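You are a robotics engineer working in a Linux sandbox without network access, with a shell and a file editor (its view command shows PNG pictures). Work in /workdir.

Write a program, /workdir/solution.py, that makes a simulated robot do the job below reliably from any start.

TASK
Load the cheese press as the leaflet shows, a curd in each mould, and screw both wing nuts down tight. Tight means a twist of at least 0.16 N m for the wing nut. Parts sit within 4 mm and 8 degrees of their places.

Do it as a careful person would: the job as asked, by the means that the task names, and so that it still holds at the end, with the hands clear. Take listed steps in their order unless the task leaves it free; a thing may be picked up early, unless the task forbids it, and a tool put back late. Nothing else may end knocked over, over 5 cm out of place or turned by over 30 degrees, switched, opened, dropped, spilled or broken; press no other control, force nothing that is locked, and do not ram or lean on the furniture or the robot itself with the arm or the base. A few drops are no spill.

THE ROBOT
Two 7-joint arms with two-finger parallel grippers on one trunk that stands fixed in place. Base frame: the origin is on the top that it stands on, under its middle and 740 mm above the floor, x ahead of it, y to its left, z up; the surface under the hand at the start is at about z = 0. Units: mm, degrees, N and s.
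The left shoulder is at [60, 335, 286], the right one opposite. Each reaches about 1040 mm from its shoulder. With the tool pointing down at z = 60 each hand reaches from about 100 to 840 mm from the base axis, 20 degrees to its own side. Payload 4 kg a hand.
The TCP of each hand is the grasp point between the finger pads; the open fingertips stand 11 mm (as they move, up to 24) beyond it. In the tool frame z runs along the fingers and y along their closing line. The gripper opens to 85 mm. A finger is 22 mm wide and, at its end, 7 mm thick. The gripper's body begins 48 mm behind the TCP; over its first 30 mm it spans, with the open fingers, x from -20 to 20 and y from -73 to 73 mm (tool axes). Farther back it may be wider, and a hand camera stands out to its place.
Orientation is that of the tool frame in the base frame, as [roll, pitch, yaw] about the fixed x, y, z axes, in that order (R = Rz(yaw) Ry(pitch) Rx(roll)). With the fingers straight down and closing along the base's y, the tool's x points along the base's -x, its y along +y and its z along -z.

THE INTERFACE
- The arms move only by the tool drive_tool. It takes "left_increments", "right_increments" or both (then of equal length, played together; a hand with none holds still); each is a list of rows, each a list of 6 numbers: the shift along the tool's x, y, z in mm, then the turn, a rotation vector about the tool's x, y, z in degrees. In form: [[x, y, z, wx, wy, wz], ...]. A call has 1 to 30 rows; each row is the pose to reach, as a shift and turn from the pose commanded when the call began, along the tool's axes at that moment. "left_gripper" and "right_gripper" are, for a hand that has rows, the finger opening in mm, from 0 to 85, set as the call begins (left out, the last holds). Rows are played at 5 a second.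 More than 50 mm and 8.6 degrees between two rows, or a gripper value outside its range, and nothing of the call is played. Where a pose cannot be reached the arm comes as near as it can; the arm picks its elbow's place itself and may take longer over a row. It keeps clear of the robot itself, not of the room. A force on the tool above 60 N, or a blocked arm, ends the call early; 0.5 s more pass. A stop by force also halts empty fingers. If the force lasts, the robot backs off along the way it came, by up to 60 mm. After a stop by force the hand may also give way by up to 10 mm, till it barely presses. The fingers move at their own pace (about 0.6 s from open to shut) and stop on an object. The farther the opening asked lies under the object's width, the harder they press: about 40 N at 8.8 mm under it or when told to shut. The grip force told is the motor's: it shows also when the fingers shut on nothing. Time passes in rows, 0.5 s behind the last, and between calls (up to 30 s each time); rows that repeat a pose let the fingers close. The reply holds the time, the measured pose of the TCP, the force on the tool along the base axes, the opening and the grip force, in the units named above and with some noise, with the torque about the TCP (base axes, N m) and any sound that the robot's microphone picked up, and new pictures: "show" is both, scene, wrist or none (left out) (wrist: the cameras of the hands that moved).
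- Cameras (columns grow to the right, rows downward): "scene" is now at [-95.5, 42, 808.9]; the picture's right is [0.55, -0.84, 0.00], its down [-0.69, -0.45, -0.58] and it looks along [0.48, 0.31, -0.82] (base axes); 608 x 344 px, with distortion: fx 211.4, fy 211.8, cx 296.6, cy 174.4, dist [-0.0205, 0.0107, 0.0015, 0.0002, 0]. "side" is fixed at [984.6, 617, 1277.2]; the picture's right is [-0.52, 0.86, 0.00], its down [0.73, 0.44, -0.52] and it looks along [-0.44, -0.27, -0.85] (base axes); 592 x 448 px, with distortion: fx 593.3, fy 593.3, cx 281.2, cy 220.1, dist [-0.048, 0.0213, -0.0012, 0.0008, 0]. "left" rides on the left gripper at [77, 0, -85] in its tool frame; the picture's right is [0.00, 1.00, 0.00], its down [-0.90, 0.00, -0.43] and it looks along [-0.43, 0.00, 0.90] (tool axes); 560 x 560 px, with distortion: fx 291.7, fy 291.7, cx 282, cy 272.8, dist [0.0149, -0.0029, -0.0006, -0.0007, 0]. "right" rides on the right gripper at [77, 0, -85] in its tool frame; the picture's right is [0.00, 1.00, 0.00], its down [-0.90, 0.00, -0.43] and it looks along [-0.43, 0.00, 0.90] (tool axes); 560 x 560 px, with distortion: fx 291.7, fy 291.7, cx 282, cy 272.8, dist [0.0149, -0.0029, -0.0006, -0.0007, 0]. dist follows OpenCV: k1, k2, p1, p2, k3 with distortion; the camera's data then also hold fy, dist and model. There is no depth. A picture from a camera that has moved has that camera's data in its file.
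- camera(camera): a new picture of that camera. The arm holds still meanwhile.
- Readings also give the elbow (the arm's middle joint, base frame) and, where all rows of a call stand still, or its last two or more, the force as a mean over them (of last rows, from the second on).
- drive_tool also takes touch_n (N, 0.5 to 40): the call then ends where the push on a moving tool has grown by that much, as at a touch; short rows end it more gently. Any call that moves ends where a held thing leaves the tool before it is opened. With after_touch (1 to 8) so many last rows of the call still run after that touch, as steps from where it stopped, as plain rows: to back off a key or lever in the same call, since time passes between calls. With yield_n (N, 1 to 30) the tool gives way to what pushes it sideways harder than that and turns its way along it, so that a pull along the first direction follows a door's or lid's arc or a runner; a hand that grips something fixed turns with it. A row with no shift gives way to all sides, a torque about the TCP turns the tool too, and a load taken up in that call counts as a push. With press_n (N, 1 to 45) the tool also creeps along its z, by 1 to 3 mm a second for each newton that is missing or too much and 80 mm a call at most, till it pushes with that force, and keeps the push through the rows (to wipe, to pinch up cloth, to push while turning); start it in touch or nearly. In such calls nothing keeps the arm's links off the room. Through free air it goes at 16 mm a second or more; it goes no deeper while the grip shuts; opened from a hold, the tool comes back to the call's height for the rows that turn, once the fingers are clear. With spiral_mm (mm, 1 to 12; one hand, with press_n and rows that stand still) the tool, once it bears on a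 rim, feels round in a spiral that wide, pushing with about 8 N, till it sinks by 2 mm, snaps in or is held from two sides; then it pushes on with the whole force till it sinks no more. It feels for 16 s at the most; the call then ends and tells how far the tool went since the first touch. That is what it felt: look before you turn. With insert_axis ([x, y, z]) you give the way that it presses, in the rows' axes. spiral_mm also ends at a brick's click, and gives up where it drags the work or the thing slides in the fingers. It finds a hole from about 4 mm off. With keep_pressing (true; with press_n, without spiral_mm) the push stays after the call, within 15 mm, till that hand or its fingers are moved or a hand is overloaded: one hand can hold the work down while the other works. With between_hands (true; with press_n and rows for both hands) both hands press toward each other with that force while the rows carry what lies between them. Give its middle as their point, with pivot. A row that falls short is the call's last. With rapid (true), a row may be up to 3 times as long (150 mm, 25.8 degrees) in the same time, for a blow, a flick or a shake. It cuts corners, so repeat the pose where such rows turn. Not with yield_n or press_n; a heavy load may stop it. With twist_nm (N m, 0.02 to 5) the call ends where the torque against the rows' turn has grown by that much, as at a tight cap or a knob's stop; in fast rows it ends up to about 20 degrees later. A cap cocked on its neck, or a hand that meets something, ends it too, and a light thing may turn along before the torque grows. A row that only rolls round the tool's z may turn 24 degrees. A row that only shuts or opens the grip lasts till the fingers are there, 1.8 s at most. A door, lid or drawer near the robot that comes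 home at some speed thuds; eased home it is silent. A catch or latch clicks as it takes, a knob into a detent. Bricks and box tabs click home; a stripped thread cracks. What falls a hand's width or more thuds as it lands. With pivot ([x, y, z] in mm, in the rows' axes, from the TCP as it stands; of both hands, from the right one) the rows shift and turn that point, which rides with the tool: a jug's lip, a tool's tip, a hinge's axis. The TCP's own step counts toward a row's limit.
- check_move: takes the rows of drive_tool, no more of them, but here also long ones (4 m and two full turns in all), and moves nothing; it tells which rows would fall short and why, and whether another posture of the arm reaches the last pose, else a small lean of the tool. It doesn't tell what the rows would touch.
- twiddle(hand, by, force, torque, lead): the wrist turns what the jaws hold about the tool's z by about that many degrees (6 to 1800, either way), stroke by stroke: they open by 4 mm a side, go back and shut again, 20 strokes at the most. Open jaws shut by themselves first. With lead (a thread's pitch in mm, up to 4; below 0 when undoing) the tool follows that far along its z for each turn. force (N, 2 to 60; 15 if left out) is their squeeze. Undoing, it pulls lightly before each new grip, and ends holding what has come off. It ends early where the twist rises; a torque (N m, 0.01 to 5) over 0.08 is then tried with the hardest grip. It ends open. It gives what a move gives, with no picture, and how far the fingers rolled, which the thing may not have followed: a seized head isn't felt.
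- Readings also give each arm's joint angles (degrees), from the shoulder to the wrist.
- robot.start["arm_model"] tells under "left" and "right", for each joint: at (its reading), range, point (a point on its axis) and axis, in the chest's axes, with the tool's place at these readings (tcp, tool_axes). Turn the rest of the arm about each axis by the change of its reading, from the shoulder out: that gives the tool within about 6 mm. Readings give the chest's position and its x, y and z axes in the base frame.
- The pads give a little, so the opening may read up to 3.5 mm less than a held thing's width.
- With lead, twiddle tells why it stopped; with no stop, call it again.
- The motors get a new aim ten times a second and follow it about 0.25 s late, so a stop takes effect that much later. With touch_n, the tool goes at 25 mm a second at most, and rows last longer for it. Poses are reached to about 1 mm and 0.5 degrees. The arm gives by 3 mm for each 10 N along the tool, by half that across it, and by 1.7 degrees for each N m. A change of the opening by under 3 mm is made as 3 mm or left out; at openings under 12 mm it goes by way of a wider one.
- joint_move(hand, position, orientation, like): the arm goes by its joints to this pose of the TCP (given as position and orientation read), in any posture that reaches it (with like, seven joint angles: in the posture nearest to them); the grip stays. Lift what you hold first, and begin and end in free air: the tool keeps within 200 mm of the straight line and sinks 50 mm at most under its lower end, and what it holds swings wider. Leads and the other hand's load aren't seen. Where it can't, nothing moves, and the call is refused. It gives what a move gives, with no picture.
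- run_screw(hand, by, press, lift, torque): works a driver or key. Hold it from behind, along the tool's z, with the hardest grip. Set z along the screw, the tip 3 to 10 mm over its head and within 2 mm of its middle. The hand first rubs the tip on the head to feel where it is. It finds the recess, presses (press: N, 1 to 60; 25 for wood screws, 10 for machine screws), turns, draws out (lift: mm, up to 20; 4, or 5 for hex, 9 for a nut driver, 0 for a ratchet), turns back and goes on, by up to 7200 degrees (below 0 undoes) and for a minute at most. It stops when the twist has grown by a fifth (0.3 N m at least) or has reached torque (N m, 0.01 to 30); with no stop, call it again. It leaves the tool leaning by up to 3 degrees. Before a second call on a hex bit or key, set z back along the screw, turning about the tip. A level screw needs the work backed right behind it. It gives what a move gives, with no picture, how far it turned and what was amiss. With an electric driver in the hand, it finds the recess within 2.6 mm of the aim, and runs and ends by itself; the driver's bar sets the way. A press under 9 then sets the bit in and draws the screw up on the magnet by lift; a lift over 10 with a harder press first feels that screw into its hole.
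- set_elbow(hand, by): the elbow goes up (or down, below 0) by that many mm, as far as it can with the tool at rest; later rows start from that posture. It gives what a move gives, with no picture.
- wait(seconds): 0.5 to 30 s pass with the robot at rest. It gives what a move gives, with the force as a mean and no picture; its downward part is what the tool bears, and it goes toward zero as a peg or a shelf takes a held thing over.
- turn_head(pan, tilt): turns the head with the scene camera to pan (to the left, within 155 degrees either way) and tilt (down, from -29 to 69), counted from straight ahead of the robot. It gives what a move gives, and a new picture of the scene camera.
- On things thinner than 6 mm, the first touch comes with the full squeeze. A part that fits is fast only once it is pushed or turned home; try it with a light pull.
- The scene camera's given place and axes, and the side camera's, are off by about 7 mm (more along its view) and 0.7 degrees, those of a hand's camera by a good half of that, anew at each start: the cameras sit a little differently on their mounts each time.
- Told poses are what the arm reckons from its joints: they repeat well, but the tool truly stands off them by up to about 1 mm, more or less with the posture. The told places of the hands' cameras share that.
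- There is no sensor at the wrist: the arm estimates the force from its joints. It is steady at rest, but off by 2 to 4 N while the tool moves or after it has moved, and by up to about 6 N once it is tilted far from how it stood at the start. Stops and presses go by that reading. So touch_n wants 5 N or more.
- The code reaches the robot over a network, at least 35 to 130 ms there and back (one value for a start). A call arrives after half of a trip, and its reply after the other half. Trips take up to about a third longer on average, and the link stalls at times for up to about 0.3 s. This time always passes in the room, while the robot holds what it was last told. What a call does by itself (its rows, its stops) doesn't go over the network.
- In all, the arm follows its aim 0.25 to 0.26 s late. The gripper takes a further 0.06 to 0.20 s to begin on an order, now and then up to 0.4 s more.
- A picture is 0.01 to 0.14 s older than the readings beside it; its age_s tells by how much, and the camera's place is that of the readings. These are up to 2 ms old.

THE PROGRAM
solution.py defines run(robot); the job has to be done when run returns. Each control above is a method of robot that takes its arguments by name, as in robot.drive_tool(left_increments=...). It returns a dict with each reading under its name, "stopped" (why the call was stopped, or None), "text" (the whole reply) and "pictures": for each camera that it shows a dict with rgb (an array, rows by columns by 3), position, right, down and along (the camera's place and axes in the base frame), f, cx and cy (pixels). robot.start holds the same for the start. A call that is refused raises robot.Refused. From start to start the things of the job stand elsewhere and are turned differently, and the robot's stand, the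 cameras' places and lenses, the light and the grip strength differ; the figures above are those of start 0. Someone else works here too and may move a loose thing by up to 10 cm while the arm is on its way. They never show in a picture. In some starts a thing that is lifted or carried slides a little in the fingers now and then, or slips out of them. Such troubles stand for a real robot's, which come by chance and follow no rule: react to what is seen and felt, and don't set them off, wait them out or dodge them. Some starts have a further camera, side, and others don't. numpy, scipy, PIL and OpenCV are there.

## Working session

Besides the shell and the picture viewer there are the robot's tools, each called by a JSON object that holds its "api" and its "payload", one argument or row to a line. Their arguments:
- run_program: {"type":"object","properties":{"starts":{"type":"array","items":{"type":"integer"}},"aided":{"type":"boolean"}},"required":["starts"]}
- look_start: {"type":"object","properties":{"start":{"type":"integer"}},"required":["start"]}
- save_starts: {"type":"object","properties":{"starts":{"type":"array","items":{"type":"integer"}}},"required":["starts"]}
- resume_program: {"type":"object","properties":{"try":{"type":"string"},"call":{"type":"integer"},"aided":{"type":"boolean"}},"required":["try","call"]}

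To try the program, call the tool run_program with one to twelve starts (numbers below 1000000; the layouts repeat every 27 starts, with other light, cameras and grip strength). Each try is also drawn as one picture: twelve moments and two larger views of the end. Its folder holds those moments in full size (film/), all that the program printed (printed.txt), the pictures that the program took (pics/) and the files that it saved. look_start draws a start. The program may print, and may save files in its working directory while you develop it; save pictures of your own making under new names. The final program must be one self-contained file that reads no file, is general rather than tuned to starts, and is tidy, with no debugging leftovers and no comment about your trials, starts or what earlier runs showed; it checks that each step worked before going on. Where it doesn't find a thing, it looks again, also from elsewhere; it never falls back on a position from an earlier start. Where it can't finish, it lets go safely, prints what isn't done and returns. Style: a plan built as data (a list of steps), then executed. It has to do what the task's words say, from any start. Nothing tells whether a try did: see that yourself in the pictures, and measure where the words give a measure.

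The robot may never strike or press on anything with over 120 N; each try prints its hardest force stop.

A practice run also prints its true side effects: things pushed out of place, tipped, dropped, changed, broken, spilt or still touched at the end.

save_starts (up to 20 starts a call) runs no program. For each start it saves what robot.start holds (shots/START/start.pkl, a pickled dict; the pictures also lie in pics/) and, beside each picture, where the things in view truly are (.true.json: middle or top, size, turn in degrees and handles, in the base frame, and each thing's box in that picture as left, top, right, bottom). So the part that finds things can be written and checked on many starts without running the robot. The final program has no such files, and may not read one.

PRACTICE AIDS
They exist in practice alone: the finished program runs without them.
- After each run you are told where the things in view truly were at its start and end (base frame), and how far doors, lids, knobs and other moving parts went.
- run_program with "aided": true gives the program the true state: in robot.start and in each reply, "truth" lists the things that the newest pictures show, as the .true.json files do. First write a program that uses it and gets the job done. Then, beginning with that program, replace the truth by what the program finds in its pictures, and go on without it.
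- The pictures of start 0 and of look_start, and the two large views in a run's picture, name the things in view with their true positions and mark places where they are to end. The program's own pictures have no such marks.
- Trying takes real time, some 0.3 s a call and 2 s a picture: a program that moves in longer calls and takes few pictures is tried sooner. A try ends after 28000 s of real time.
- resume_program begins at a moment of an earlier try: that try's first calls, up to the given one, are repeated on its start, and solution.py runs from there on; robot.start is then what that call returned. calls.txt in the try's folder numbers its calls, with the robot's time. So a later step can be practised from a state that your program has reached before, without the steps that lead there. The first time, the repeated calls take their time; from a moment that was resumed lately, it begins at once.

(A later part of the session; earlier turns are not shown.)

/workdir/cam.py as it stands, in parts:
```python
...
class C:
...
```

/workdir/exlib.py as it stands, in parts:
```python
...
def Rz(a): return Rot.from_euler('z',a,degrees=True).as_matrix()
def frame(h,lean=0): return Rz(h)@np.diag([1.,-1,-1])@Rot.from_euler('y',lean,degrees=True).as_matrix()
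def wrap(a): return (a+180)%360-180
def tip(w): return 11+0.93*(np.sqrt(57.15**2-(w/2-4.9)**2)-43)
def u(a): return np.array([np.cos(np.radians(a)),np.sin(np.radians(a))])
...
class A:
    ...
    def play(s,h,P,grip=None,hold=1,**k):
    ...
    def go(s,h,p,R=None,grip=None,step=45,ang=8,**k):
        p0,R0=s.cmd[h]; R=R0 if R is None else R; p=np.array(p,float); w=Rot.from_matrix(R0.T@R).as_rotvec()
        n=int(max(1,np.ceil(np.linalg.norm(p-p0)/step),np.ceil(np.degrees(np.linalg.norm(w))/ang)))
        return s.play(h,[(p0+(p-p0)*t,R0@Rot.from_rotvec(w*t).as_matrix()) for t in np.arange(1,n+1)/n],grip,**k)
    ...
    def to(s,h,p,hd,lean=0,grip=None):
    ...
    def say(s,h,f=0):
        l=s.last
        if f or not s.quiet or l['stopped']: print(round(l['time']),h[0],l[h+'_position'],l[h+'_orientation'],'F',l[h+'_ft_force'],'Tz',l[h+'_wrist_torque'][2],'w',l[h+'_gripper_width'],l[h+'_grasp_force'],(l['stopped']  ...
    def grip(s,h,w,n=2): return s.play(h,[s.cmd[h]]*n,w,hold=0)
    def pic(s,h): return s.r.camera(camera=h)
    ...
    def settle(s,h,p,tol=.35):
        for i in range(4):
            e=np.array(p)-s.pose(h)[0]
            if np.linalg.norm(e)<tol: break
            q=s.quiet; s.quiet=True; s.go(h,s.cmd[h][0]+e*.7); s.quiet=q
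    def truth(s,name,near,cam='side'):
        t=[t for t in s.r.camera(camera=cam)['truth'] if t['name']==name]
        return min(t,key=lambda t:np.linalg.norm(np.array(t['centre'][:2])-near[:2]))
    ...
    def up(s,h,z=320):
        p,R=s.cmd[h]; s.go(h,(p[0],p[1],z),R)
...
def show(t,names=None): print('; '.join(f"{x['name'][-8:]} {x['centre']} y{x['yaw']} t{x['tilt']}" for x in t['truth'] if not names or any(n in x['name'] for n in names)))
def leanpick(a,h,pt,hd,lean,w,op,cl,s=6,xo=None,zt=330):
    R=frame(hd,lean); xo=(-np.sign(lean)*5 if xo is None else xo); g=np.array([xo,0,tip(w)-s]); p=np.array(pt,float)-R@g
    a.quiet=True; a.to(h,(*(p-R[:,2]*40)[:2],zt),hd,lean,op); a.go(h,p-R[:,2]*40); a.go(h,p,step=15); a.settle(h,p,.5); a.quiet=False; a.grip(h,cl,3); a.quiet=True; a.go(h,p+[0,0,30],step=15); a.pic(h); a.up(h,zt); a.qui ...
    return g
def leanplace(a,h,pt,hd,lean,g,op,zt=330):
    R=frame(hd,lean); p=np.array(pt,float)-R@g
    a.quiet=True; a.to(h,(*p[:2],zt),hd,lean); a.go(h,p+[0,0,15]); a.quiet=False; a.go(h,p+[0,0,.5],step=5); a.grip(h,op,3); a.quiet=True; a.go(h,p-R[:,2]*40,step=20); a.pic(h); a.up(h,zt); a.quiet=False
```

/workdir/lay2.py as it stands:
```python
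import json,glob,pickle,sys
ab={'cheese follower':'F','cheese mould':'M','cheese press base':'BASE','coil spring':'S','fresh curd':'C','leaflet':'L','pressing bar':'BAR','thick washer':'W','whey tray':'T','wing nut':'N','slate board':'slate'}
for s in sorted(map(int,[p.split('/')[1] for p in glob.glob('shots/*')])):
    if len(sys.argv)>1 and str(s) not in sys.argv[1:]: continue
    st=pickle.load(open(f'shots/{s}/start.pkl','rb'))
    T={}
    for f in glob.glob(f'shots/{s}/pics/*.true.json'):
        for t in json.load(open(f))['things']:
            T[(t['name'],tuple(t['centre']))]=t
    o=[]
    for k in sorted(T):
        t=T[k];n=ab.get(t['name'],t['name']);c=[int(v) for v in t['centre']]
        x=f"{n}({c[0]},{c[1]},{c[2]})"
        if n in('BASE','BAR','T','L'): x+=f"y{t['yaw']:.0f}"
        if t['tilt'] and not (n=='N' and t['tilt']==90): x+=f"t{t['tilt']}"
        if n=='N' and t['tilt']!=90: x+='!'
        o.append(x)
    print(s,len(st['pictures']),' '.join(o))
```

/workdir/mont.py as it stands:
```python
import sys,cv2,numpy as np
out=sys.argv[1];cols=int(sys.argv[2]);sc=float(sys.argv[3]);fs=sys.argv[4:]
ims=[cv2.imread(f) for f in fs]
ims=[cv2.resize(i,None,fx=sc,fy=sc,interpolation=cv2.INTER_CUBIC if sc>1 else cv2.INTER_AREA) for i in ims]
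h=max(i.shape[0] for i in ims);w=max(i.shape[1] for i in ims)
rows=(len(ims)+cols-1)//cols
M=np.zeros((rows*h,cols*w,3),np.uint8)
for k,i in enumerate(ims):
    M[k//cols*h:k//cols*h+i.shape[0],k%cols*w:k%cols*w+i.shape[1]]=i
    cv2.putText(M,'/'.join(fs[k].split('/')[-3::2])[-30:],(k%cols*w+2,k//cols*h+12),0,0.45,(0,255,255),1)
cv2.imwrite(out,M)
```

{"api": "resume_program", "payload": {
  "try": "012_start1",
  "call": 307,
  "aided": true
}}

```text
start 1: the program ran to its end; ended at 575 s after 62 calls; force stops 0; side effects: none; picture: runs/013_start1/film.png
truly, at the start (base frame, mm): cheese press base middle [315.0, -86.0, 109.0], turned -99.0 degrees; whey tray middle [134.0, 163.0, 10.0], turned -109.0 degrees; pressing bar middle [226.0, -404.0, 10.0], turned -99.0 degrees; cheese mould middle [285.0, 444.0, 35.0], turned 37.0 degrees; fresh curd middle [413.0, 177.0, 27.0], turned -156.0 degrees; cheese follower middle [406.0, 434.0, 22.0], turned -20.0 degrees; coil spring middle [358.0, -315.0, 20.0], turned -120.0 degrees; thick washer middle [148.0, -190.0, 4.0], turned -13.0 degrees; cheese mould middle [456.0, -1.0, 35.0], turned 14.0 degrees; fresh curd middle [531.0, -89.0, 27.0], turned 27.0 degrees; cheese follower middle [613.0, 6.0, 22.0], turned 99.0 degrees; coil spring middle [276.0, -525.0, 9.0], turned -29.0 degrees; thick washer middle [162.0, -258.0, 4.0], turned 14.0 degrees; wing nut middle [419.0, -305.0, 10.0], turned -133.0 degrees; wing nut middle [419.0, -221.0, 10.0], turned -111.0 degrees; leaflet middle [562.0, -422.0, 133.0], turned -98.0 degrees
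truly, at the end (base frame, mm): cheese press base middle [315.0, -86.0, 109.0], turned -99.0 degrees; whey tray middle [315.0, -86.0, 45.0], turned -99.0 degrees; pressing bar middle [315.0, -86.0, 151.0], turned -99.0 degrees; cheese mould middle [308.0, -125.0, 74.0], turned -61.0 degrees; cheese follower middle [308.0, -125.0, 119.0], turned -118.0 degrees; coil spring middle [298.0, -196.0, 181.0], turned -122.0 degrees; thick washer middle [298.0, -197.0, 205.0], turned -97.0 degrees; cheese mould middle [321.0, -47.0, 74.0], turned 95.0 degrees; cheese follower middle [321.0, -47.0, 119.0], turned -174.0 degrees; coil spring middle [333.0, 25.0, 181.0], turned 152.0 degrees; thick washer middle [332.0, 24.0, 205.0], turned -65.0 degrees; wing nut middle [500.0, 68.0, 10.0], turned 4.0 degrees; wing nut middle [419.0, -221.0, 10.0], turned -111.0 degrees; peg board middle [300.0, -387.0, 12.0], turned -98.0 degrees; leaflet middle [562.0, -422.0, 133.0], turned -98.0 degrees; slate board middle [519.0, 194.0, 4.0], turned -98.0 degrees
1.3] [98.0, -345.9, 705.1]
500 r [148.6, -188.0, 26.3] [179.9, 21.9, 90.5] F [1.7, -1.3, -2.0] Tz -0.09 w 27.4 40.9 
504 r [146.7, -189.7, 300.2] [179.9, 22.0, 90.5] F [1.1, 0.5, -0.7] Tz -0.06 w 27.4 41.0 
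507 r [298.5, -197.1, 299.5] [-180.0, 21.9, 10.2] F [-0.6, 0.1, 0.7] Tz -0.17 w 27.4 40.6 
    phi -14 r 385 [11.7, 13.0, -14.4, 97.9, -2.8, 90.6, -15.7] [152.0, -317.1, 696.2]
508 r [297.1, -196.7, 252.3] [180.0, 21.8, 10.3] F [-0.9, -1.4, 1.9] Tz -0.07 w 27.4 40.8 
515 r [300.3, -196.5, 227.4] [-180.0, 21.7, 10.3] F [3.7, 0.4, 1.9] Tz -0.04 w 27.0 41.0 
[ 298.81882439 -196.38490689  226.88328786]
516 r [299.4, -196.3, 227.3] [-180.0, 21.7, 10.3] F [0.3, -0.2, 1.3] Tz -0.13 w 44.8 0.0 
517 r [299.1, -196.9, 300.1] [-180.0, 21.6, 10.3] F [1.0, 1.8, 0.9] Tz -0.08 w 44.8 0.0 
527 r [162.2, -253.5, 26.1] [-180.0, 29.9, 90.2] F [1.4, -0.9, 3.6] Tz -0.1 w 27.4 40.9 
531 r [161.6, -254.8, 300.0] [-179.9, 29.9, 90.2] F [0.6, 1.3, -0.2] Tz 0.0 w 27.4 40.8 
534 r [334.4, 24.9, 299.7] [179.7, 29.8, 10.0] F [0.4, 2.1, -1.9] Tz 0.01 w 27.4 40.2 
    phi -32 r 575 [32.8, 40.0, -19.6, 59.7, -6.4, 105.3, -41.0] [288.9, -189.2, 609.1]
536 r [334.1, 25.4, 251.6] [179.7, 29.8, 10.1] F [0.2, 1.3, -0.2] Tz -0.06 w 27.4 40.5 
540 r [336.2, 25.2, 227.4] [179.7, 29.8, 10.1] F [0.1, -0.5, -0.6] Tz -0.16 w 27.4 41.2 
[336.50375797  25.32342177 226.50535499]
541 r [336.2, 25.3, 227.5] [179.7, 29.8, 10.1] F [0.0, -0.5, -0.5] Tz -0.16 w 44.8 0.0 
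542 r [335.9, 25.4, 300.1] [179.8, 29.7, 10.1] F [-0.3, 0.3, 0.5] Tz -0.06 w 44.8 0.0 
546 r [399.6, -400.1, 329.9] [-180.0, 0.2, -0.1] F [2.7, -0.9, 0.2] Tz 0.04 w 44.8 0.1 
   jm [-10.3, 5.5, 1.8, 96.5, -0.1, 78.2, 12.0] [98.9, -342.8, 705.0]
556 r [413.6, -300.2, 22.8] [-179.8, -0.1, -43.0] F [1.3, -0.5, 0.6] Tz -0.05 w 47.5 40.9 
567 r [500.8, 60.3, 23.3] [179.9, 0.0, 90.0] F [0.7, 1.3, 0.3] Tz -0.13 w 47.5 40.6 
568 r [500.8, 60.3, 23.4] [179.9, 0.0, 90.0] F [0.6, 1.5, 0.6] Tz -0.13 w 65.4 0.1 
575 r [329.8, -329.5, 329.4] [-179.7, -0.3, 0.1] F [0.9, 1.0, 0.3] Tz 0.15 w 65.4 0.0 
    phi 0 r 270 [-10.0, -5.2, -8.5, 107.2, -1.1, 77.6, 1.9] [21.1, -328.7, 705.1]
sing bar [315.0, -86.0, 151.0] y-99.0 t0; follower [308.0, -125.0, 119.0] y-118.0 t0; l spring [298.0, -196.0, 181.0] y-122.0 t0; k washer [298.0, -197.0, 205.0] y-97.0 t0; follower [321.0, -47.0, 119.0] y-174.0 t0; l spring [333.0, 25.0, 181.0] y152.0 t0; k washer [332.0, 24.0, 205.0] y-65.0 t0; wing nut [500.0, 68.0, 10.0] y4.0 t90; wing nut [419.0, -221.0, 10.0] y-111.0 t90
```

```bash
cd /workdir; tail -1 runs/013_start1/calls.txt
```

```text
369 575.0 s camera
```

```bash
cd /workdir; cat > e1.py <<'E'
def run(robot):
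    a=A(robot); B=np.array([315.0,-86.]); by=-99
    L,R='left','right'
    R1,R2=B+112*u(by),B-112*u(by)
    g=leanpick(a,R,(*(np.array([500,68])+7*u(-86)),9.5),-86,-35,48,65,30,s=6,xo=5,zt=300)
    a.go(R,a.cmd[R][0]*[1,1,0]+[0,0,200])
    a.to(R,(490,-20,200),-90,30)
    leanplace(a,R,(490,-50,19),-90,55,g,65,zt=150)
    a.to(R,(490,0,280),-60,0)
    t=a.truth('wing nut',np.array([490,-50])); print(t)
    xy=t['centre'][:2]; hd=wrap(t['yaw']+90)%180-90+90
    hd=(t['yaw']+90)%180-90
    print(hd)
    a.to(R,(*xy,120),hd,0,40); a.pic(R)
    a.go(R,(*xy,2+tip(19))); a.settle(R,(*xy,2+tip(19))); a.grip(R,5); a.go(R,(*xy,60)); a.pic(R); a.up(R,280)
    a.to(R,(*R1,280),-110)
    z=217+2+tip(19)
    a.go(R,(*R1,z+8)); a.settle(R,(*R1,z+8)); a.pic(R)
    c=a.cmd[R][0]; a.go(R,c-[0,0,18],step=2,touch_n=5,hold=0); print('zrod',z)
    show(robot.camera(camera='right'),['nut'])
E
cat exlib.py e1.py > solution.py
```

```text
(no output)
```

{"api": "resume_program", "payload": {
  "try": "013_start1",
  "call": 369,
  "aided": true
}}

```text
start 1: the program crashed; ended at 604 s after 20 calls; force stops 0; side effects: none; picture: runs/014_start1/film.png
truly, at the start (base frame, mm): cheese press base middle [315.0, -86.0, 109.0], turned -99.0 degrees; whey tray middle [134.0, 163.0, 10.0], turned -109.0 degrees; pressing bar middle [226.0, -404.0, 10.0], turned -99.0 degrees; cheese mould middle [285.0, 444.0, 35.0], turned 37.0 degrees; fresh curd middle [413.0, 177.0, 27.0], turned -156.0 degrees; cheese follower middle [406.0, 434.0, 22.0], turned -20.0 degrees; coil spring middle [358.0, -315.0, 20.0], turned -120.0 degrees; thick washer middle [148.0, -190.0, 4.0], turned -13.0 degrees; cheese mould middle [456.0, -1.0, 35.0], turned 14.0 degrees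; fresh curd middle [531.0, -89.0, 27.0], turned 27.0 degrees; cheese follower middle [613.0, 6.0, 22.0], turned 99.0 degrees; coil spring middle [276.0, -525.0, 9.0], turned -29.0 degrees; thick washer middle [162.0, -258.0, 4.0], turned 14.0 degrees; wing nut middle [419.0, -305.0, 10.0], turned -133.0 degrees; wing nut middle [419.0, -221.0, 10.0], turned -111.0 degrees; leaflet middle [562.0, -422.0, 133.0], turned -98.0 degrees
truly, at the end (base frame, mm): cheese press base middle [315.0, -86.0, 109.0], turned -99.0 degrees; whey tray middle [316.0, -86.0, 45.0], turned -99.0 degrees; pressing bar middle [315.0, -86.0, 151.0], turned -99.0 degrees; cheese mould middle [308.0, -125.0, 74.0], turned -61.0 degrees; cheese follower middle [308.0, -125.0, 119.0], turned -118.0 degrees; coil spring middle [298.0, -196.0, 181.0], turned -122.0 degrees; thick washer middle [298.0, -196.0, 205.0], turned -95.0 degrees; cheese mould middle [321.0, -47.0, 74.0], turned 95.0 degrees; cheese follower middle [321.0, -47.0, 119.0], turned -174.0 degrees; coil spring middle [333.0, 25.0, 181.0], turned 152.0 degrees; thick washer middle [333.0, 25.0, 205.0], turned -65.0 degrees; wing nut middle [492.0, -49.0, 12.0], turned 0.0 degrees; wing nut middle [419.0, -221.0, 10.0], turned -111.0 degrees; slate board middle [519.0, 194.0, 4.0], turned -98.0 degrees; leaflet middle [562.0, -422.0, 133.0], turned -98.0 degrees; peg board middle [300.0, -387.0, 12.0], turned -98.0 degrees
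588 r [501.2, 56.1, 24.6] [-180.0, 35.0, -86.1] F [1.2, 0.4, 1.5] Tz 0.1 w 47.5 40.3 
593 r [500.7, 56.5, 200.8] [179.9, 35.0, -86.1] F [1.6, 2.4, 0.9] Tz 0.23 w 47.5 40.5 
595 r [490.5, -19.7, 201.5] [-179.9, -29.9, -90.2] F [3.1, -1.1, -2.0] Tz -0.07 w 47.5 40.3 
    phi -137 r 633 [53.4, 51.6, 15.9, 53.5, 9.8, 96.2, -131.9] [262.0, -67.8, 545.9]
600 r [491.1, -34.2, 25.0] [-179.8, -54.8, -90.2] F [1.1, -0.9, -1.0] Tz 0.0 w 47.5 40.7 
601 r [491.1, -34.2, 25.0] [-179.8, -54.8, -90.2] F [1.2, -0.8, -0.6] Tz -0.01 w 65.4 0.1 
604 r [490.1, -1.5, 108.5] [-179.7, -54.5, -89.6] F [1.1, -1.6, -0.1] Tz -0.14 w 65.4 0.1 
Traceback (most recent call last):
  File "solution.py", line 97, in run
    leanplace(a,R,(490,-50,19),-90,55,g,65,zt=150)
    ~~~~~~~~~^^^^^^^^^^^^^^^^^^^^^^^^^^^^^^^^^^^^^
  File "solution.py", line 89, in leanplace
    a.quiet=True; a.to(h,(*p[:2],zt),hd,lean); a.go(h,p+[0,0,15]); a.quiet=False; a.go(h,p+[0,0,.5],step=5); a.grip(h,op,3); a.quiet=True; a.go(h,p-R[:,2]*40,step=20); a.pic(h); a.up(h,zt); a.quiet=False
                                                                                                                                                                                  ~~~~^^^^^^
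  File "solution.py", line 64, in up
    p,R=s.cmd[h]; s.go(h,(p[0],p[1],z),R)
                  ~~~~^^^^^^^^^^^^^^^^^^^
  File "solution.py", line 31, in go
    return s.play(h,[(p0+(p-p0)*t,R0@Rot.from_rotvec(w*t).as_matrix()) for t in np.arange(1,n+1)/n],grip,**k)
           ~~~~~~^^^^^^^^^^^^^^^^^^^^^^^^^^^^^^^^^^^^^^^^^^^^^^^^^^^^^^^^^^^^^^^^^^^^^^^^^^^^^^^^^^^^^^^^^^^^
  File "solution.py", line 26, in play
    if np.linalg.norm(s.pose(h)[0]-s.cmd[h][0])>12: s.say(h,1); raise Exception('short '+s.last['text'][:200])
                                                                ^^^^^^^^^^^^^^^^^^^^^^^^^^^^^^^^^^^^^^^^^^^^^^
Exception: short time: 604.0
left_position: [348.4, 449.5, 330.0]
left_orientation: [-179.9, 0.1, 0.2]
left_ft_force: [2.1, 0.2, -1.3]
left_wrist_torque: [-0.19, 0.41, 0.16]
left_gripper_width: 35.0
left_grasp_force:
```

```bash
cd /workdir; tail -1 runs/014_start1/calls.txt; python3 mont.py v/a.png 3 0.8 $(ls runs/014_start1/pics/*_right.png)
```

```text
389 604.0 s drive_tool
```

View /workdir/v/a.png

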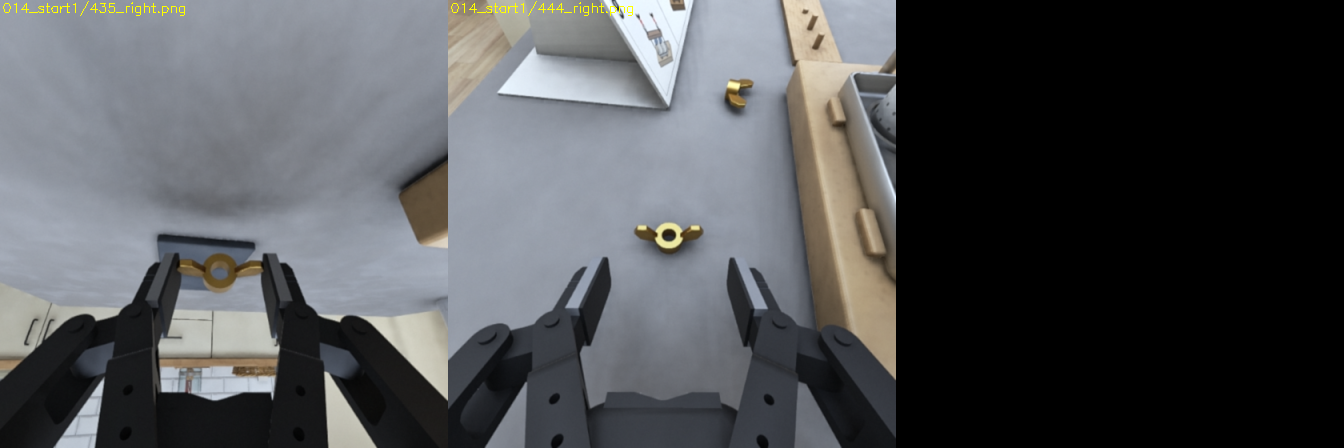

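```bash
cd /workdir; cat > e1.py <<'E'
def run(robot):
    a=A(robot); B=np.array([315.0,-86.]); by=-99
    L,R='left','right'
    R1,R2=B+112*u(by),B-112*u(by)
    a.to(R,(490,-30,130),-90,0)
    xy=(492,-49)
    a.to(R,(*xy,120),0,0,40); a.pic(R)
    a.go(R,(*xy,2+tip(19))); a.settle(R,(*xy,2+tip(19))); a.grip(R,5); a.go(R,(*xy,60)); a.pic(R); a.up(R,280)
    a.to(R,(*R1,280),150)
    z=217+2+tip(19)
    a.go(R,(*R1,z+8)); a.settle(R,(*R1,z+8)); a.pic(R)
    c=a.cmd[R][0]; a.go(R,c-[0,0,18],step=2,touch_n=5,hold=0); print('zrod',z)
    show(robot.camera(camera='right'),['nut'])
    for i in range(3):
        r=robot.drive_tool(right_increments=[[0,0,0,0,0,15*(k+1)] for k in range(6)],press_n=5); a.last=r; a.say(R); print(r['text'][-300:] if i==0 else '',r['right_joint angles'][6])
    show(robot.camera(camera='right'),['nut'])
E
cat exlib.py e1.py > solution.py
```

```text
(no output)
```

{"api": "resume_program", "payload": {
  "try": "014_start1",
  "call": 388,
  "aided": true
}}

```text
start 1: the program ran to its end; ended at 639 s after 25 calls; force stops 0; side effects: cheese nut is still touched; picture: runs/015_start1/film.png
truly, at the start (base frame, mm): cheese press base middle [315.0, -86.0, 109.0], turned -99.0 degrees; whey tray middle [134.0, 163.0, 10.0], turned -109.0 degrees; pressing bar middle [226.0, -404.0, 10.0], turned -99.0 degrees; cheese mould middle [285.0, 444.0, 35.0], turned 37.0 degrees; fresh curd middle [413.0, 177.0, 27.0], turned -156.0 degrees; cheese follower middle [406.0, 434.0, 22.0], turned -20.0 degrees; coil spring middle [358.0, -315.0, 20.0], turned -120.0 degrees; thick washer middle [148.0, -190.0, 4.0], turned -13.0 degrees; cheese mould middle [456.0, -1.0, 35.0], turned 14.0 degrees; fresh curd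 middle [531.0, -89.0, 27.0], turned 27.0 degrees; cheese follower middle [613.0, 6.0, 22.0], turned 99.0 degrees; coil spring middle [276.0, -525.0, 9.0], turned -29.0 degrees; thick washer middle [162.0, -258.0, 4.0], turned 14.0 degrees; wing nut middle [419.0, -305.0, 10.0], turned -133.0 degrees; wing nut middle [419.0, -221.0, 10.0], turned -111.0 degrees; leaflet middle [562.0, -422.0, 133.0], turned -98.0 degrees
truly, at the end (base frame, mm): cheese press base middle [315.0, -86.0, 109.0], turned -98.0 degrees; whey tray middle [314.0, -86.0, 45.0], turned -98.0 degrees; pressing bar middle [315.0, -86.0, 151.0], turned -98.0 degrees; cheese mould middle [307.0, -125.0, 74.0], turned -61.0 degrees; cheese follower middle [307.0, -125.0, 119.0], turned -118.0 degrees; coil spring middle [298.0, -196.0, 181.0], turned -121.0 degrees; thick washer middle [299.0, -197.0, 205.0], turned -82.0 degrees; cheese mould middle [319.0, -47.0, 74.0], turned 95.0 degrees; cheese follower middle [319.0, -47.0, 119.0], turned -175.0 degrees; coil spring middle [330.0, 25.0, 181.0], turned 159.0 degrees; thick washer middle [331.0, 25.0, 205.0], turned -24.0 degrees; wing nut middle [299.0, -197.0, 228.0], turned -120.0 degrees; wing nut middle [419.0, -221.0, 10.0], turned -111.0 degrees; peg board middle [300.0, -387.0, 12.0], turned -98.0 degrees; leaflet middle [562.0, -422.0, 133.0], turned -98.0 degrees; slate board middle [519.0, 194.0, 4.0], turned -98.0 degrees
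605 r [489.6, -30.1, 130.2] [-179.9, -0.3, -89.9] F [0.6, 0.6, 1.4] Tz -0.04 w 65.4 0.0 
    phi -125 r 524 [37.4, 38.6, 4.1, 85.2, -2.7, 56.4, -122.6] [272.1, -174.8, 614.2]
608 r [491.2, -48.9, 120.4] [179.7, -0.1, 0.1] F [1.6, -0.2, -0.4] Tz 0.14 w 39.9 0.0 
    phi -33 r 515 [21.4, 40.3, -19.7, 87.2, 15.7, 55.3, -45.7] [314.1, -237.0, 607.9]
610 r [491.4, -49.4, 25.5] [179.7, 0.0, 0.0] F [-0.4, -1.2, -0.3] Tz 0.0 w 39.9 0.0 
615 r [492.1, -49.2, 26.1] [179.7, -0.1, 0.0] F [0.4, -0.9, 1.0] Tz 0.08 w 18.6 40.9 
616 r [491.5, -49.1, 60.2] [-180.0, 0.0, 0.0] F [2.2, -1.0, -0.8] Tz 0.05 w 18.6 40.4 
618 r [491.4, -48.9, 280.2] [180.0, 0.0, 0.0] F [1.7, -0.7, -0.6] Tz 0.05 w 18.6 40.8 
623 r [296.8, -196.5, 280.5] [-179.9, 0.1, 149.8] F [0.3, -1.2, 0.6] Tz 0.08 w 18.6 41.0 
    phi 121 r 272 [-26.1, -2.5, -52.3, 113.2, -1.9, 68.4, 124.4] [36.0, -327.1, 706.1]
624 r [296.8, -196.6, 252.2] [-179.9, 0.2, 149.8] F [0.7, -0.1, -0.4] Tz 0.16 w 18.6 41.0 
630 r [297.3, -196.1, 242.9] [-179.9, 0.1, 149.8] F [1.2, 0.2, -0.1] Tz 0.1 w 18.6 40.4 stopped in row 6 (right hand): the force on the tool changed by as muc
zrod 242.98705226086102
wing nut [299.0, -197.0, 229.0] y150.0 t0; wing nut [419.0, -221.0, 10.0] y-111.0 t90
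633 r [299.6, -195.4, 242.2] [179.7, -0.3, 60.3] F [6.3, 1.3, 4.8] Tz 0.01 w 18.6 40.7 
: 40.7
right_joint angles: [-18.1, 1.5, -47.5, 118.5, 1.4, 60.1, 30.1]
right_elbow: [64.0, -339.2, 706.9]
right joints allow a turn about the tool's z of: [200.0, -230.0]
chest position: [-0.0, -0.1, 285.9]
chest axes: [[1.0, 0.0, 0.0], [0.0, 1.0, 0.0], [0.0, 0.0, 1.0]]
head pan, tilt: [-14.3, 65.7] 30.1
636 r [300.1, -197.7, 242.0] [180.0, -0.4, -29.9] F [5.3, -2.0, 6.2] Tz 0.02 w 18.6 40.8 
 -59.8
639 r [298.0, -198.3, 241.6] [-179.7, -0.4, -120.1] F [1.7, -5.5, 1.8] Tz 0.04 w 19.4 40.6 
 -150.1
wing nut [299.0, -197.0, 228.0] y-120.0 t0; wing nut [419.0, -221.0, 10.0] y-111.0 t90
```

```bash
cd /workdir; tail -12 runs/015_start1/calls.txt; python3 mont.py v/a.png 3 0.8 $(ls runs/015_start1/pics/*_right.png | tail -3)
```

```text
402 623.7 s drive_tool
403 624.7 s drive_tool
404 625.7 s drive_tool
405 626.8 s drive_tool
406 627.8 s drive_tool
407 627.9 s camera
408 629.7 s drive_tool
409 629.8 s camera
410 632.8 s drive_tool
411 635.8 s drive_tool
412 638.7 s drive_tool
413 638.8 s camera
```

View /workdir/v/a.png

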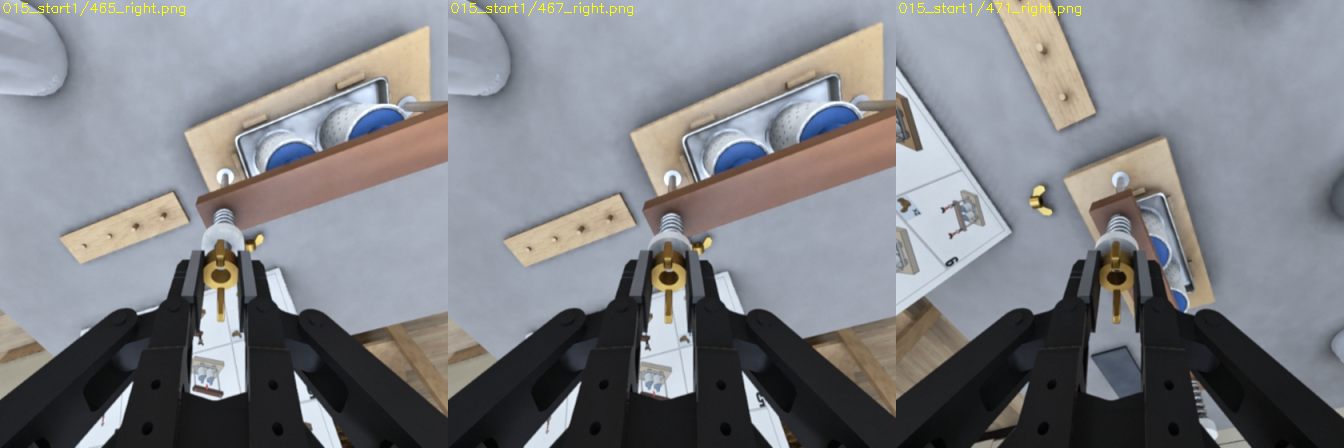

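```bash
cd /workdir; cat > e1.py <<'E'
def roll(a,h,deg,dz=0,step=22,**k):
    p,R=a.cmd[h]; n=int(np.ceil(abs(deg)/step))
    return a.play(h,[(p+[0,0,dz*t],Rz(-deg*t)@R) for t in np.arange(1,n+1)/n],**k)
def run(robot):
    a=A(robot); L,R='left','right'
    a.quiet=True
    a.grip(R,62); r=np.array([298.7,-196.7])
    z=216+3+tip(24)
    a.go(R,(*r,z),frame(-120)); roll(a,R,-180)
    a.grip(R,25); roll(a,R,130)
    for i in range(22):
        roll(a,R,-200 if i else -200,grip=62) if False else None
        a.grip(R,62,1); roll(a,R,-200); a.grip(R,25,1); t0=a.last['right_wrist_torque'][2]
        roll(a,R,200,twist_nm=0.35,step=15,hold=2); l=a.last
        c=robot.camera(camera='right'); t=[t for t in c['truth'] if t['name']=='wing nut' and t['centre'][2]>100][0]
        print(i,round(l['time']),t['centre'],t['yaw'],[x['centre'][2] for x in c['truth'] if x['name'] in('pressing bar','thick washer')],'hd',l['right_orientation'][2],'T',t0,l['right_wrist_torque'][2],l['right_ft_force'],l['right_gripper_width'],(l['stopped'] or '')[:120])
        if l['stopped']: break
        a.go(R,(*r,t['centre'][2]-12+3+tip(24)))
E
cat exlib.py e1.py > solution.py
```

```text
(no output)
```

{"api": "resume_program", "payload": {
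  "try": "015_start1",
  "call": 413,
  "aided": true
}}

```text
start 1: the program ran to its end; ended at 774 s after 76 calls; force stops 0; side effects: cheese nut is still touched; picture: runs/016_start1/film.png
truly, at the start (base frame, mm): cheese press base middle [315.0, -86.0, 109.0], turned -99.0 degrees; whey tray middle [134.0, 163.0, 10.0], turned -109.0 degrees; pressing bar middle [226.0, -404.0, 10.0], turned -99.0 degrees; cheese mould middle [285.0, 444.0, 35.0], turned 37.0 degrees; fresh curd middle [413.0, 177.0, 27.0], turned -156.0 degrees; cheese follower middle [406.0, 434.0, 22.0], turned -20.0 degrees; coil spring middle [358.0, -315.0, 20.0], turned -120.0 degrees; thick washer middle [148.0, -190.0, 4.0], turned -13.0 degrees; cheese mould middle [456.0, -1.0, 35.0], turned 14.0 degrees; fresh curd middle [531.0, -89.0, 27.0], turned 27.0 degrees; cheese follower middle [613.0, 6.0, 22.0], turned 99.0 degrees; coil spring middle [276.0, -525.0, 9.0], turned -29.0 degrees; thick washer middle [162.0, -258.0, 4.0], turned 14.0 degrees; wing nut middle [419.0, -305.0, 10.0], turned -133.0 degrees; wing nut middle [419.0, -221.0, 10.0], turned -111.0 degrees; leaflet middle [562.0, -422.0, 133.0], turned -98.0 degrees
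truly, at the end (base frame, mm): cheese press base middle [315.0, -86.0, 109.0], turned -98.0 degrees; whey tray middle [314.0, -86.0, 45.0], turned -98.0 degrees; pressing bar middle [315.0, -86.0, 151.0], turned -98.0 degrees; cheese mould middle [307.0, -125.0, 74.0], turned -61.0 degrees; cheese follower middle [307.0, -125.0, 119.0], turned -118.0 degrees; coil spring middle [298.0, -196.0, 181.0], turned -121.0 degrees; thick washer middle [299.0, -197.0, 205.0], turned -82.0 degrees; cheese mould middle [319.0, -47.0, 74.0], turned 95.0 degrees; cheese follower middle [319.0, -47.0, 119.0], turned -175.0 degrees; coil spring middle [330.0, 25.0, 181.0], turned 159.0 degrees; thick washer middle [331.0, 25.0, 205.0], turned -24.0 degrees; wing nut middle [298.0, -197.0, 221.0], turned 111.0 degrees; wing nut middle [419.0, -221.0, 10.0], turned -111.0 degrees; peg board middle [300.0, -387.0, 12.0], turned -98.0 degrees; leaflet middle [562.0, -422.0, 133.0], turned -98.0 degrees; slate board middle [519.0, 194.0, 4.0], turned -98.0 degrees
0 664 [299.0, -197.0, 227.0] -33.0 [151.0, 205.0, 205.0] hd -69.8 T 0.11 0.06 [0.4, -1.0, -1.0] 24.7 
1 678 [299.0, -197.0, 226.0] 148.0 [151.0, 205.0, 205.0] hd -69.7 T 0.01 -0.07 [1.7, -0.9, 0.0] 24.7 
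2 691 [299.0, -197.0, 225.0] -32.0 [151.0, 205.0, 205.0] hd -69.8 T 0.0 0.03 [-0.5, -0.6, 0.0] 24.7 
3 706 [298.0, -197.0, 224.0] 148.0 [151.0, 205.0, 205.0] hd -69.9 T 0.06 0.04 [0.4, 0.0, 0.7] 24.7 
4 720 [298.0, -197.0, 224.0] -32.0 [151.0, 205.0, 205.0] hd -69.9 T 0.06 -0.04 [0.6, -2.0, 1.8] 24.7 
5 734 [298.0, -197.0, 223.0] 148.0 [151.0, 205.0, 205.0] hd -69.8 T 0.04 0.02 [1.2, 0.1, 1.1] 24.7 
6 748 [298.0, -197.0, 222.0] -31.0 [151.0, 205.0, 205.0] hd -69.9 T 0.02 -0.02 [0.6, -0.3, 0.4] 24.7 
7 762 [298.0, -197.0, 222.0] 149.0 [151.0, 205.0, 205.0] hd -69.9 T -0.01 0.16 [1.2, -0.4, -0.5] 24.7 
774 r [298.0, -195.0, 234.9] [-179.7, -0.5, 69.3] F [0.9, 0.4, -1.4] Tz 0.09 w 25.1 0.1 stopped in row 5 (right hand): the torque grew by the amount asked; th
8 774 [298.0, -197.0, 221.0] 111.0 [151.0, 205.0, 205.0] hd 69.3 T -0.12 0.09 [0.9, 0.4, -1.4] 25.1 stopped in row 5 (right hand): the torque grew by the amount asked; the commanded pose is now the measured one
```

```bash
cd /workdir; tail -1 runs/016_start1/calls.txt; head -8 runs/016_start1/printed.txt
```

```text
489 773.6 s camera
0 664 [299.0, -197.0, 227.0] -33.0 [151.0, 205.0, 205.0] hd -69.8 T 0.11 0.06 [0.4, -1.0, -1.0] 24.7 
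1 678 [299.0, -197.0, 226.0] 148.0 [151.0, 205.0, 205.0] hd -69.7 T 0.01 -0.07 [1.7, -0.9, 0.0] 24.7 
2 691 [299.0, -197.0, 225.0] -32.0 [151.0, 205.0, 205.0] hd -69.8 T 0.0 0.03 [-0.5, -0.6, 0.0] 24.7 
3 706 [298.0, -197.0, 224.0] 148.0 [151.0, 205.0, 205.0] hd -69.9 T 0.06 0.04 [0.4, 0.0, 0.7] 24.7 
4 720 [298.0, -197.0, 224.0] -32.0 [151.0, 205.0, 205.0] hd -69.9 T 0.06 -0.04 [0.6, -2.0, 1.8] 24.7 
5 734 [298.0, -197.0, 223.0] 148.0 [151.0, 205.0, 205.0] hd -69.8 T 0.04 0.02 [1.2, 0.1, 1.1] 24.7 
6 748 [298.0, -197.0, 222.0] -31.0 [151.0, 205.0, 205.0] hd -69.9 T 0.02 -0.02 [0.6, -0.3, 0.4] 24.7 
7 762 [298.0, -197.0, 222.0] 149.0 [151.0, 205.0, 205.0] hd -69.9 T -0.01 0.16 [1.2, -0.4, -0.5] 24.7 
```

```bash
cd /workdir; cat > e1.py <<'E'
def roll(a,h,deg,dz=0,step=22,**k):
    p,R=a.cmd[h]; n=int(np.ceil(abs(deg)/step))
    return a.play(h,[(p+[0,0,dz*t],Rz(-deg*t)@R) for t in np.arange(1,n+1)/n],**k)
def run(robot):
    a=A(robot); L,R='left','right'
    a.quiet=True
    def rep(i):
        l=a.last; c=robot.camera(camera='right'); t=[t for t in c['truth'] if t['name']=='wing nut' and t['centre'][2]>100][0]
        print(i,t['centre'],t['yaw'],[(x['centre'][2],x['yaw']) for x in c['truth'] if x['name'] in('pressing bar','thick washer','cheese press base')],'hd',l['right_orientation'][2],'T',l['right_wrist_torque'],l['right_ft_force'],l['right_gripper_width'],(l['stopped'] or '')[:60],[k for k in l if 'sound' in k or 'hear' in k])
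    a.go(R,(298.4,-196.7,234.5),frame(72)); rep(0)
    for i in range(12):
        roll(a,R,4,step=2,hold=3); rep(i)
        if abs(a.last['right_wrist_torque'][2])>0.8: break
    roll(a,R,-15,step=5,hold=3); rep('back')
E
cat exlib.py e1.py > solution.py
```

```text
(no output)
```

{"api": "resume_program", "payload": {
  "try": "016_start1",
  "call": 489,
  "aided": true
}}

```text
start 1: the program ran to its end; ended at 785 s after 14 calls; force stops 0; side effects: none; picture: runs/017_start1/film.png
truly, at the start (base frame, mm): cheese press base middle [315.0, -86.0, 109.0], turned -99.0 degrees; whey tray middle [134.0, 163.0, 10.0], turned -109.0 degrees; pressing bar middle [226.0, -404.0, 10.0], turned -99.0 degrees; cheese mould middle [285.0, 444.0, 35.0], turned 37.0 degrees; fresh curd middle [413.0, 177.0, 27.0], turned -156.0 degrees; cheese follower middle [406.0, 434.0, 22.0], turned -20.0 degrees; coil spring middle [358.0, -315.0, 20.0], turned -120.0 degrees; thick washer middle [148.0, -190.0, 4.0], turned -13.0 degrees; cheese mould middle [456.0, -1.0, 35.0], turned 14.0 degrees; fresh curd middle [531.0, -89.0, 27.0], turned 27.0 degrees; cheese follower middle [613.0, 6.0, 22.0], turned 99.0 degrees; coil spring middle [276.0, -525.0, 9.0], turned -29.0 degrees; thick washer middle [162.0, -258.0, 4.0], turned 14.0 degrees; wing nut middle [419.0, -305.0, 10.0], turned -133.0 degrees; wing nut middle [419.0, -221.0, 10.0], turned -111.0 degrees; leaflet middle [562.0, -422.0, 133.0], turned -98.0 degrees
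truly, at the end (base frame, mm): cheese press base middle [314.0, -86.0, 109.0], turned -98.0 degrees; whey tray middle [314.0, -86.0, 45.0], turned -99.0 degrees; pressing bar middle [315.0, -86.0, 151.0], turned -98.0 degrees; cheese mould middle [306.0, -125.0, 74.0], turned -61.0 degrees; cheese follower middle [306.0, -125.0, 119.0], turned -118.0 degrees; coil spring middle [298.0, -196.0, 181.0], turned -121.0 degrees; thick washer middle [298.0, -197.0, 205.0], turned -82.0 degrees; cheese mould middle [319.0, -47.0, 74.0], turned 95.0 degrees; cheese follower middle [319.0, -46.0, 119.0], turned -175.0 degrees; coil spring middle [330.0, 25.0, 181.0], turned 159.0 degrees; thick washer middle [331.0, 25.0, 205.0], turned -24.0 degrees; wing nut middle [298.0, -197.0, 221.0], turned 103.0 degrees; wing nut middle [419.0, -221.0, 10.0], turned -111.0 degrees; peg board middle [300.0, -387.0, 12.0], turned -98.0 degrees; leaflet middle [562.0, -422.0, 133.0], turned -98.0 degrees; slate board middle [519.0, 194.0, 4.0], turned -98.0 degrees
0 [298.0, -197.0, 221.0] 111.0 [(109.0, -98.0), (151.0, -98.0), (205.0, -82.0), (205.0, -24.0)] hd 72.0 T [-0.02, -0.01, -0.04] [0.5, 0.6, -0.1] 24.7  []
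0 [298.0, -197.0, 221.0] 111.0 [(109.0, -98.0), (151.0, -98.0), (205.0, -82.0), (205.0, -24.0)] hd 68.2 T [0.12, 0.24, 0.18] [4.3, -0.2, 1.3] 25.5  []
1 [298.0, -197.0, 221.0] 105.0 [(109.0, -98.0), (151.0, -98.0), (205.0, -82.0), (205.0, -24.0)] hd 64.6 T [-0.11, 0.11, 0.23] [3.7, 0.0, 1.6] 23.6  []
2 [298.0, -197.0, 221.0] 103.0 [(109.0, -98.0), (151.0, -98.0), (205.0, -82.0), (205.0, -24.0)] hd 60.9 T [0.08, 0.09, 0.46] [4.1, -0.7, 1.9] 24.3  []
782 r [298.4, -196.6, 234.7] [180.0, -0.2, 56.7] F [-0.5, -0.4, 0.7] Tz 0.65 w 27.7 16.7 stopped in row 5 (right hand): the held thing left the tool; the comma
3 [298.0, -197.0, 221.0] 103.0 [(109.0, -98.0), (151.0, -98.0), (205.0, -82.0), (205.0, -24.0)] hd 56.7 T [0.06, -0.24, 0.65] [-0.5, -0.4, 0.7] 27.7 stopped in row 5 (right hand): the held thing left the tool; []
4 [298.0, -197.0, 221.0] 103.0 [(109.0, -98.0), (151.0, -98.0), (205.0, -82.0), (205.0, -24.0)] hd 55.8 T [0.13, 0.17, 1.84] [1.4, -1.4, -0.4] 27.7  []
785 r [298.9, -197.0, 235.0] [-180.0, -0.2, 67.6] F [1.7, -0.2, -1.2] Tz 0.01 w 25.1 0.0 stopped in row 5 (right hand): the held thing left the tool; the comma
back [298.0, -197.0, 221.0] 103.0 [(109.0, -98.0), (151.0, -98.0), (205.0, -82.0), (205.0, -24.0)] hd 67.6 T [-0.09, 0.29, 0.01] [1.7, -0.2, -1.2] 25.1 stopped in row 5 (right hand): the held thing left the tool; []
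```

```bash
cd /workdir; head -4 runs/017_start1/printed.txt
```

```text
0 [298.0, -197.0, 221.0] 111.0 [(109.0, -98.0), (151.0, -98.0), (205.0, -82.0), (205.0, -24.0)] hd 72.0 T [-0.02, -0.01, -0.04] [0.5, 0.6, -0.1] 24.7  []
0 [298.0, -197.0, 221.0] 111.0 [(109.0, -98.0), (151.0, -98.0), (205.0, -82.0), (205.0, -24.0)] hd 68.2 T [0.12, 0.24, 0.18] [4.3, -0.2, 1.3] 25.5  []
1 [298.0, -197.0, 221.0] 105.0 [(109.0, -98.0), (151.0, -98.0), (205.0, -82.0), (205.0, -24.0)] hd 64.6 T [-0.11, 0.11, 0.23] [3.7, 0.0, 1.6] 23.6  []
2 [298.0, -197.0, 221.0] 103.0 [(109.0, -98.0), (151.0, -98.0), (205.0, -82.0), (205.0, -24.0)] hd 60.9 T [0.08, 0.09, 0.46] [4.1, -0.7, 1.9] 24.3  []
```

```bash
cd /workdir
cat > crops.py <<'E'
import json,glob,cv2,numpy as np,sys
rows=[]
for name in sys.argv[1:]:
    ims=[]
    for f in sorted(glob.glob('shots/*/pics/000_[lr]*.true.json')):
        im=cv2.imread(f.replace('.true.json','.png'))
        for t in json.load(open(f))['things']:
            if t['name']==name:
                l,tp,r,b=t['box']; cx,cy=(l+r)//2,(tp+b)//2; s=int(max(r-l,b-tp)*.7)+4
                if min(cx,cy)<s or max(cx,cy)+s>560: continue
                ims.append(cv2.resize(im[cy-s:cy+s,cx-s:cx+s],(72,72),interpolation=cv2.INTER_CUBIC))
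    n=min(len(ims)//20,2) or 1
    ims=(ims+[np.zeros((72,72,3),np.uint8)]*20)[:20*n]
    rows+=[np.hstack(ims[i*20:i*20+20]) for i in range(n)]
cv2.imwrite('v/a.png',np.vstack(rows))
E
python3 crops.py "thick washer" "coil spring" "whey tray" "cheese mould" "fresh curd" "wing nut" "pressing bar" "cheese press base"
```

```text
Traceback (most recent call last):
  File "/workdir/crops.py", line 9, in <module>
    l,tp,r,b=t['box']; cx,cy=(l+r)//2,(tp+b)//2; s=int(max(r-l,b-tp)*.7)+4
             ~^^^^^^^
KeyError: 'box'
```

View /workdir/v/a.png

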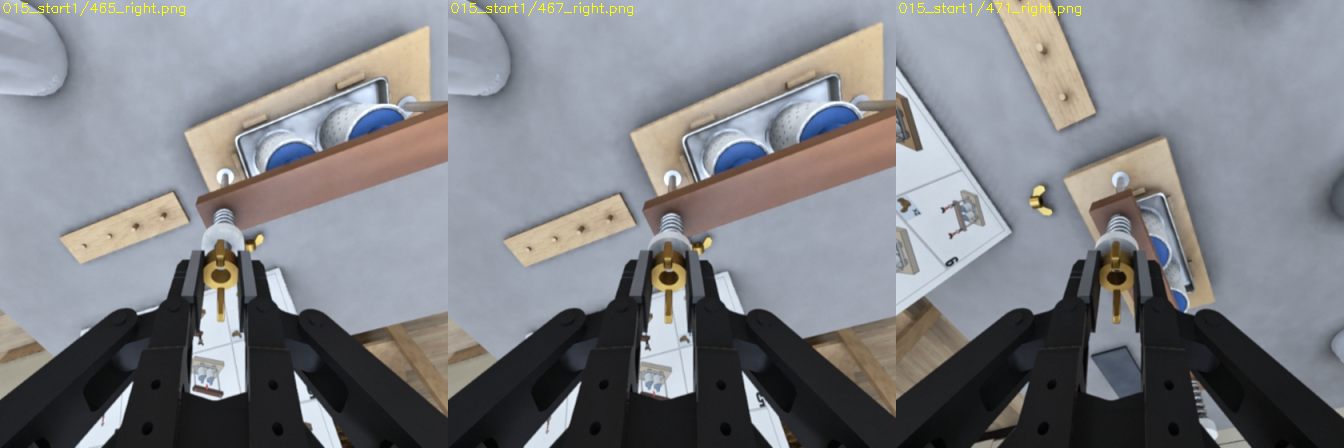

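```bash
cd /workdir; sed -i "s/if t\['name'\]==name:/if t['name']==name and 'box' in t:/" crops.py; python3 crops.py "thick washer" "coil spring" "whey tray" "cheese mould" "fresh curd" "wing nut" "pressing bar" "cheese press base"
```

```text
(no output)
```

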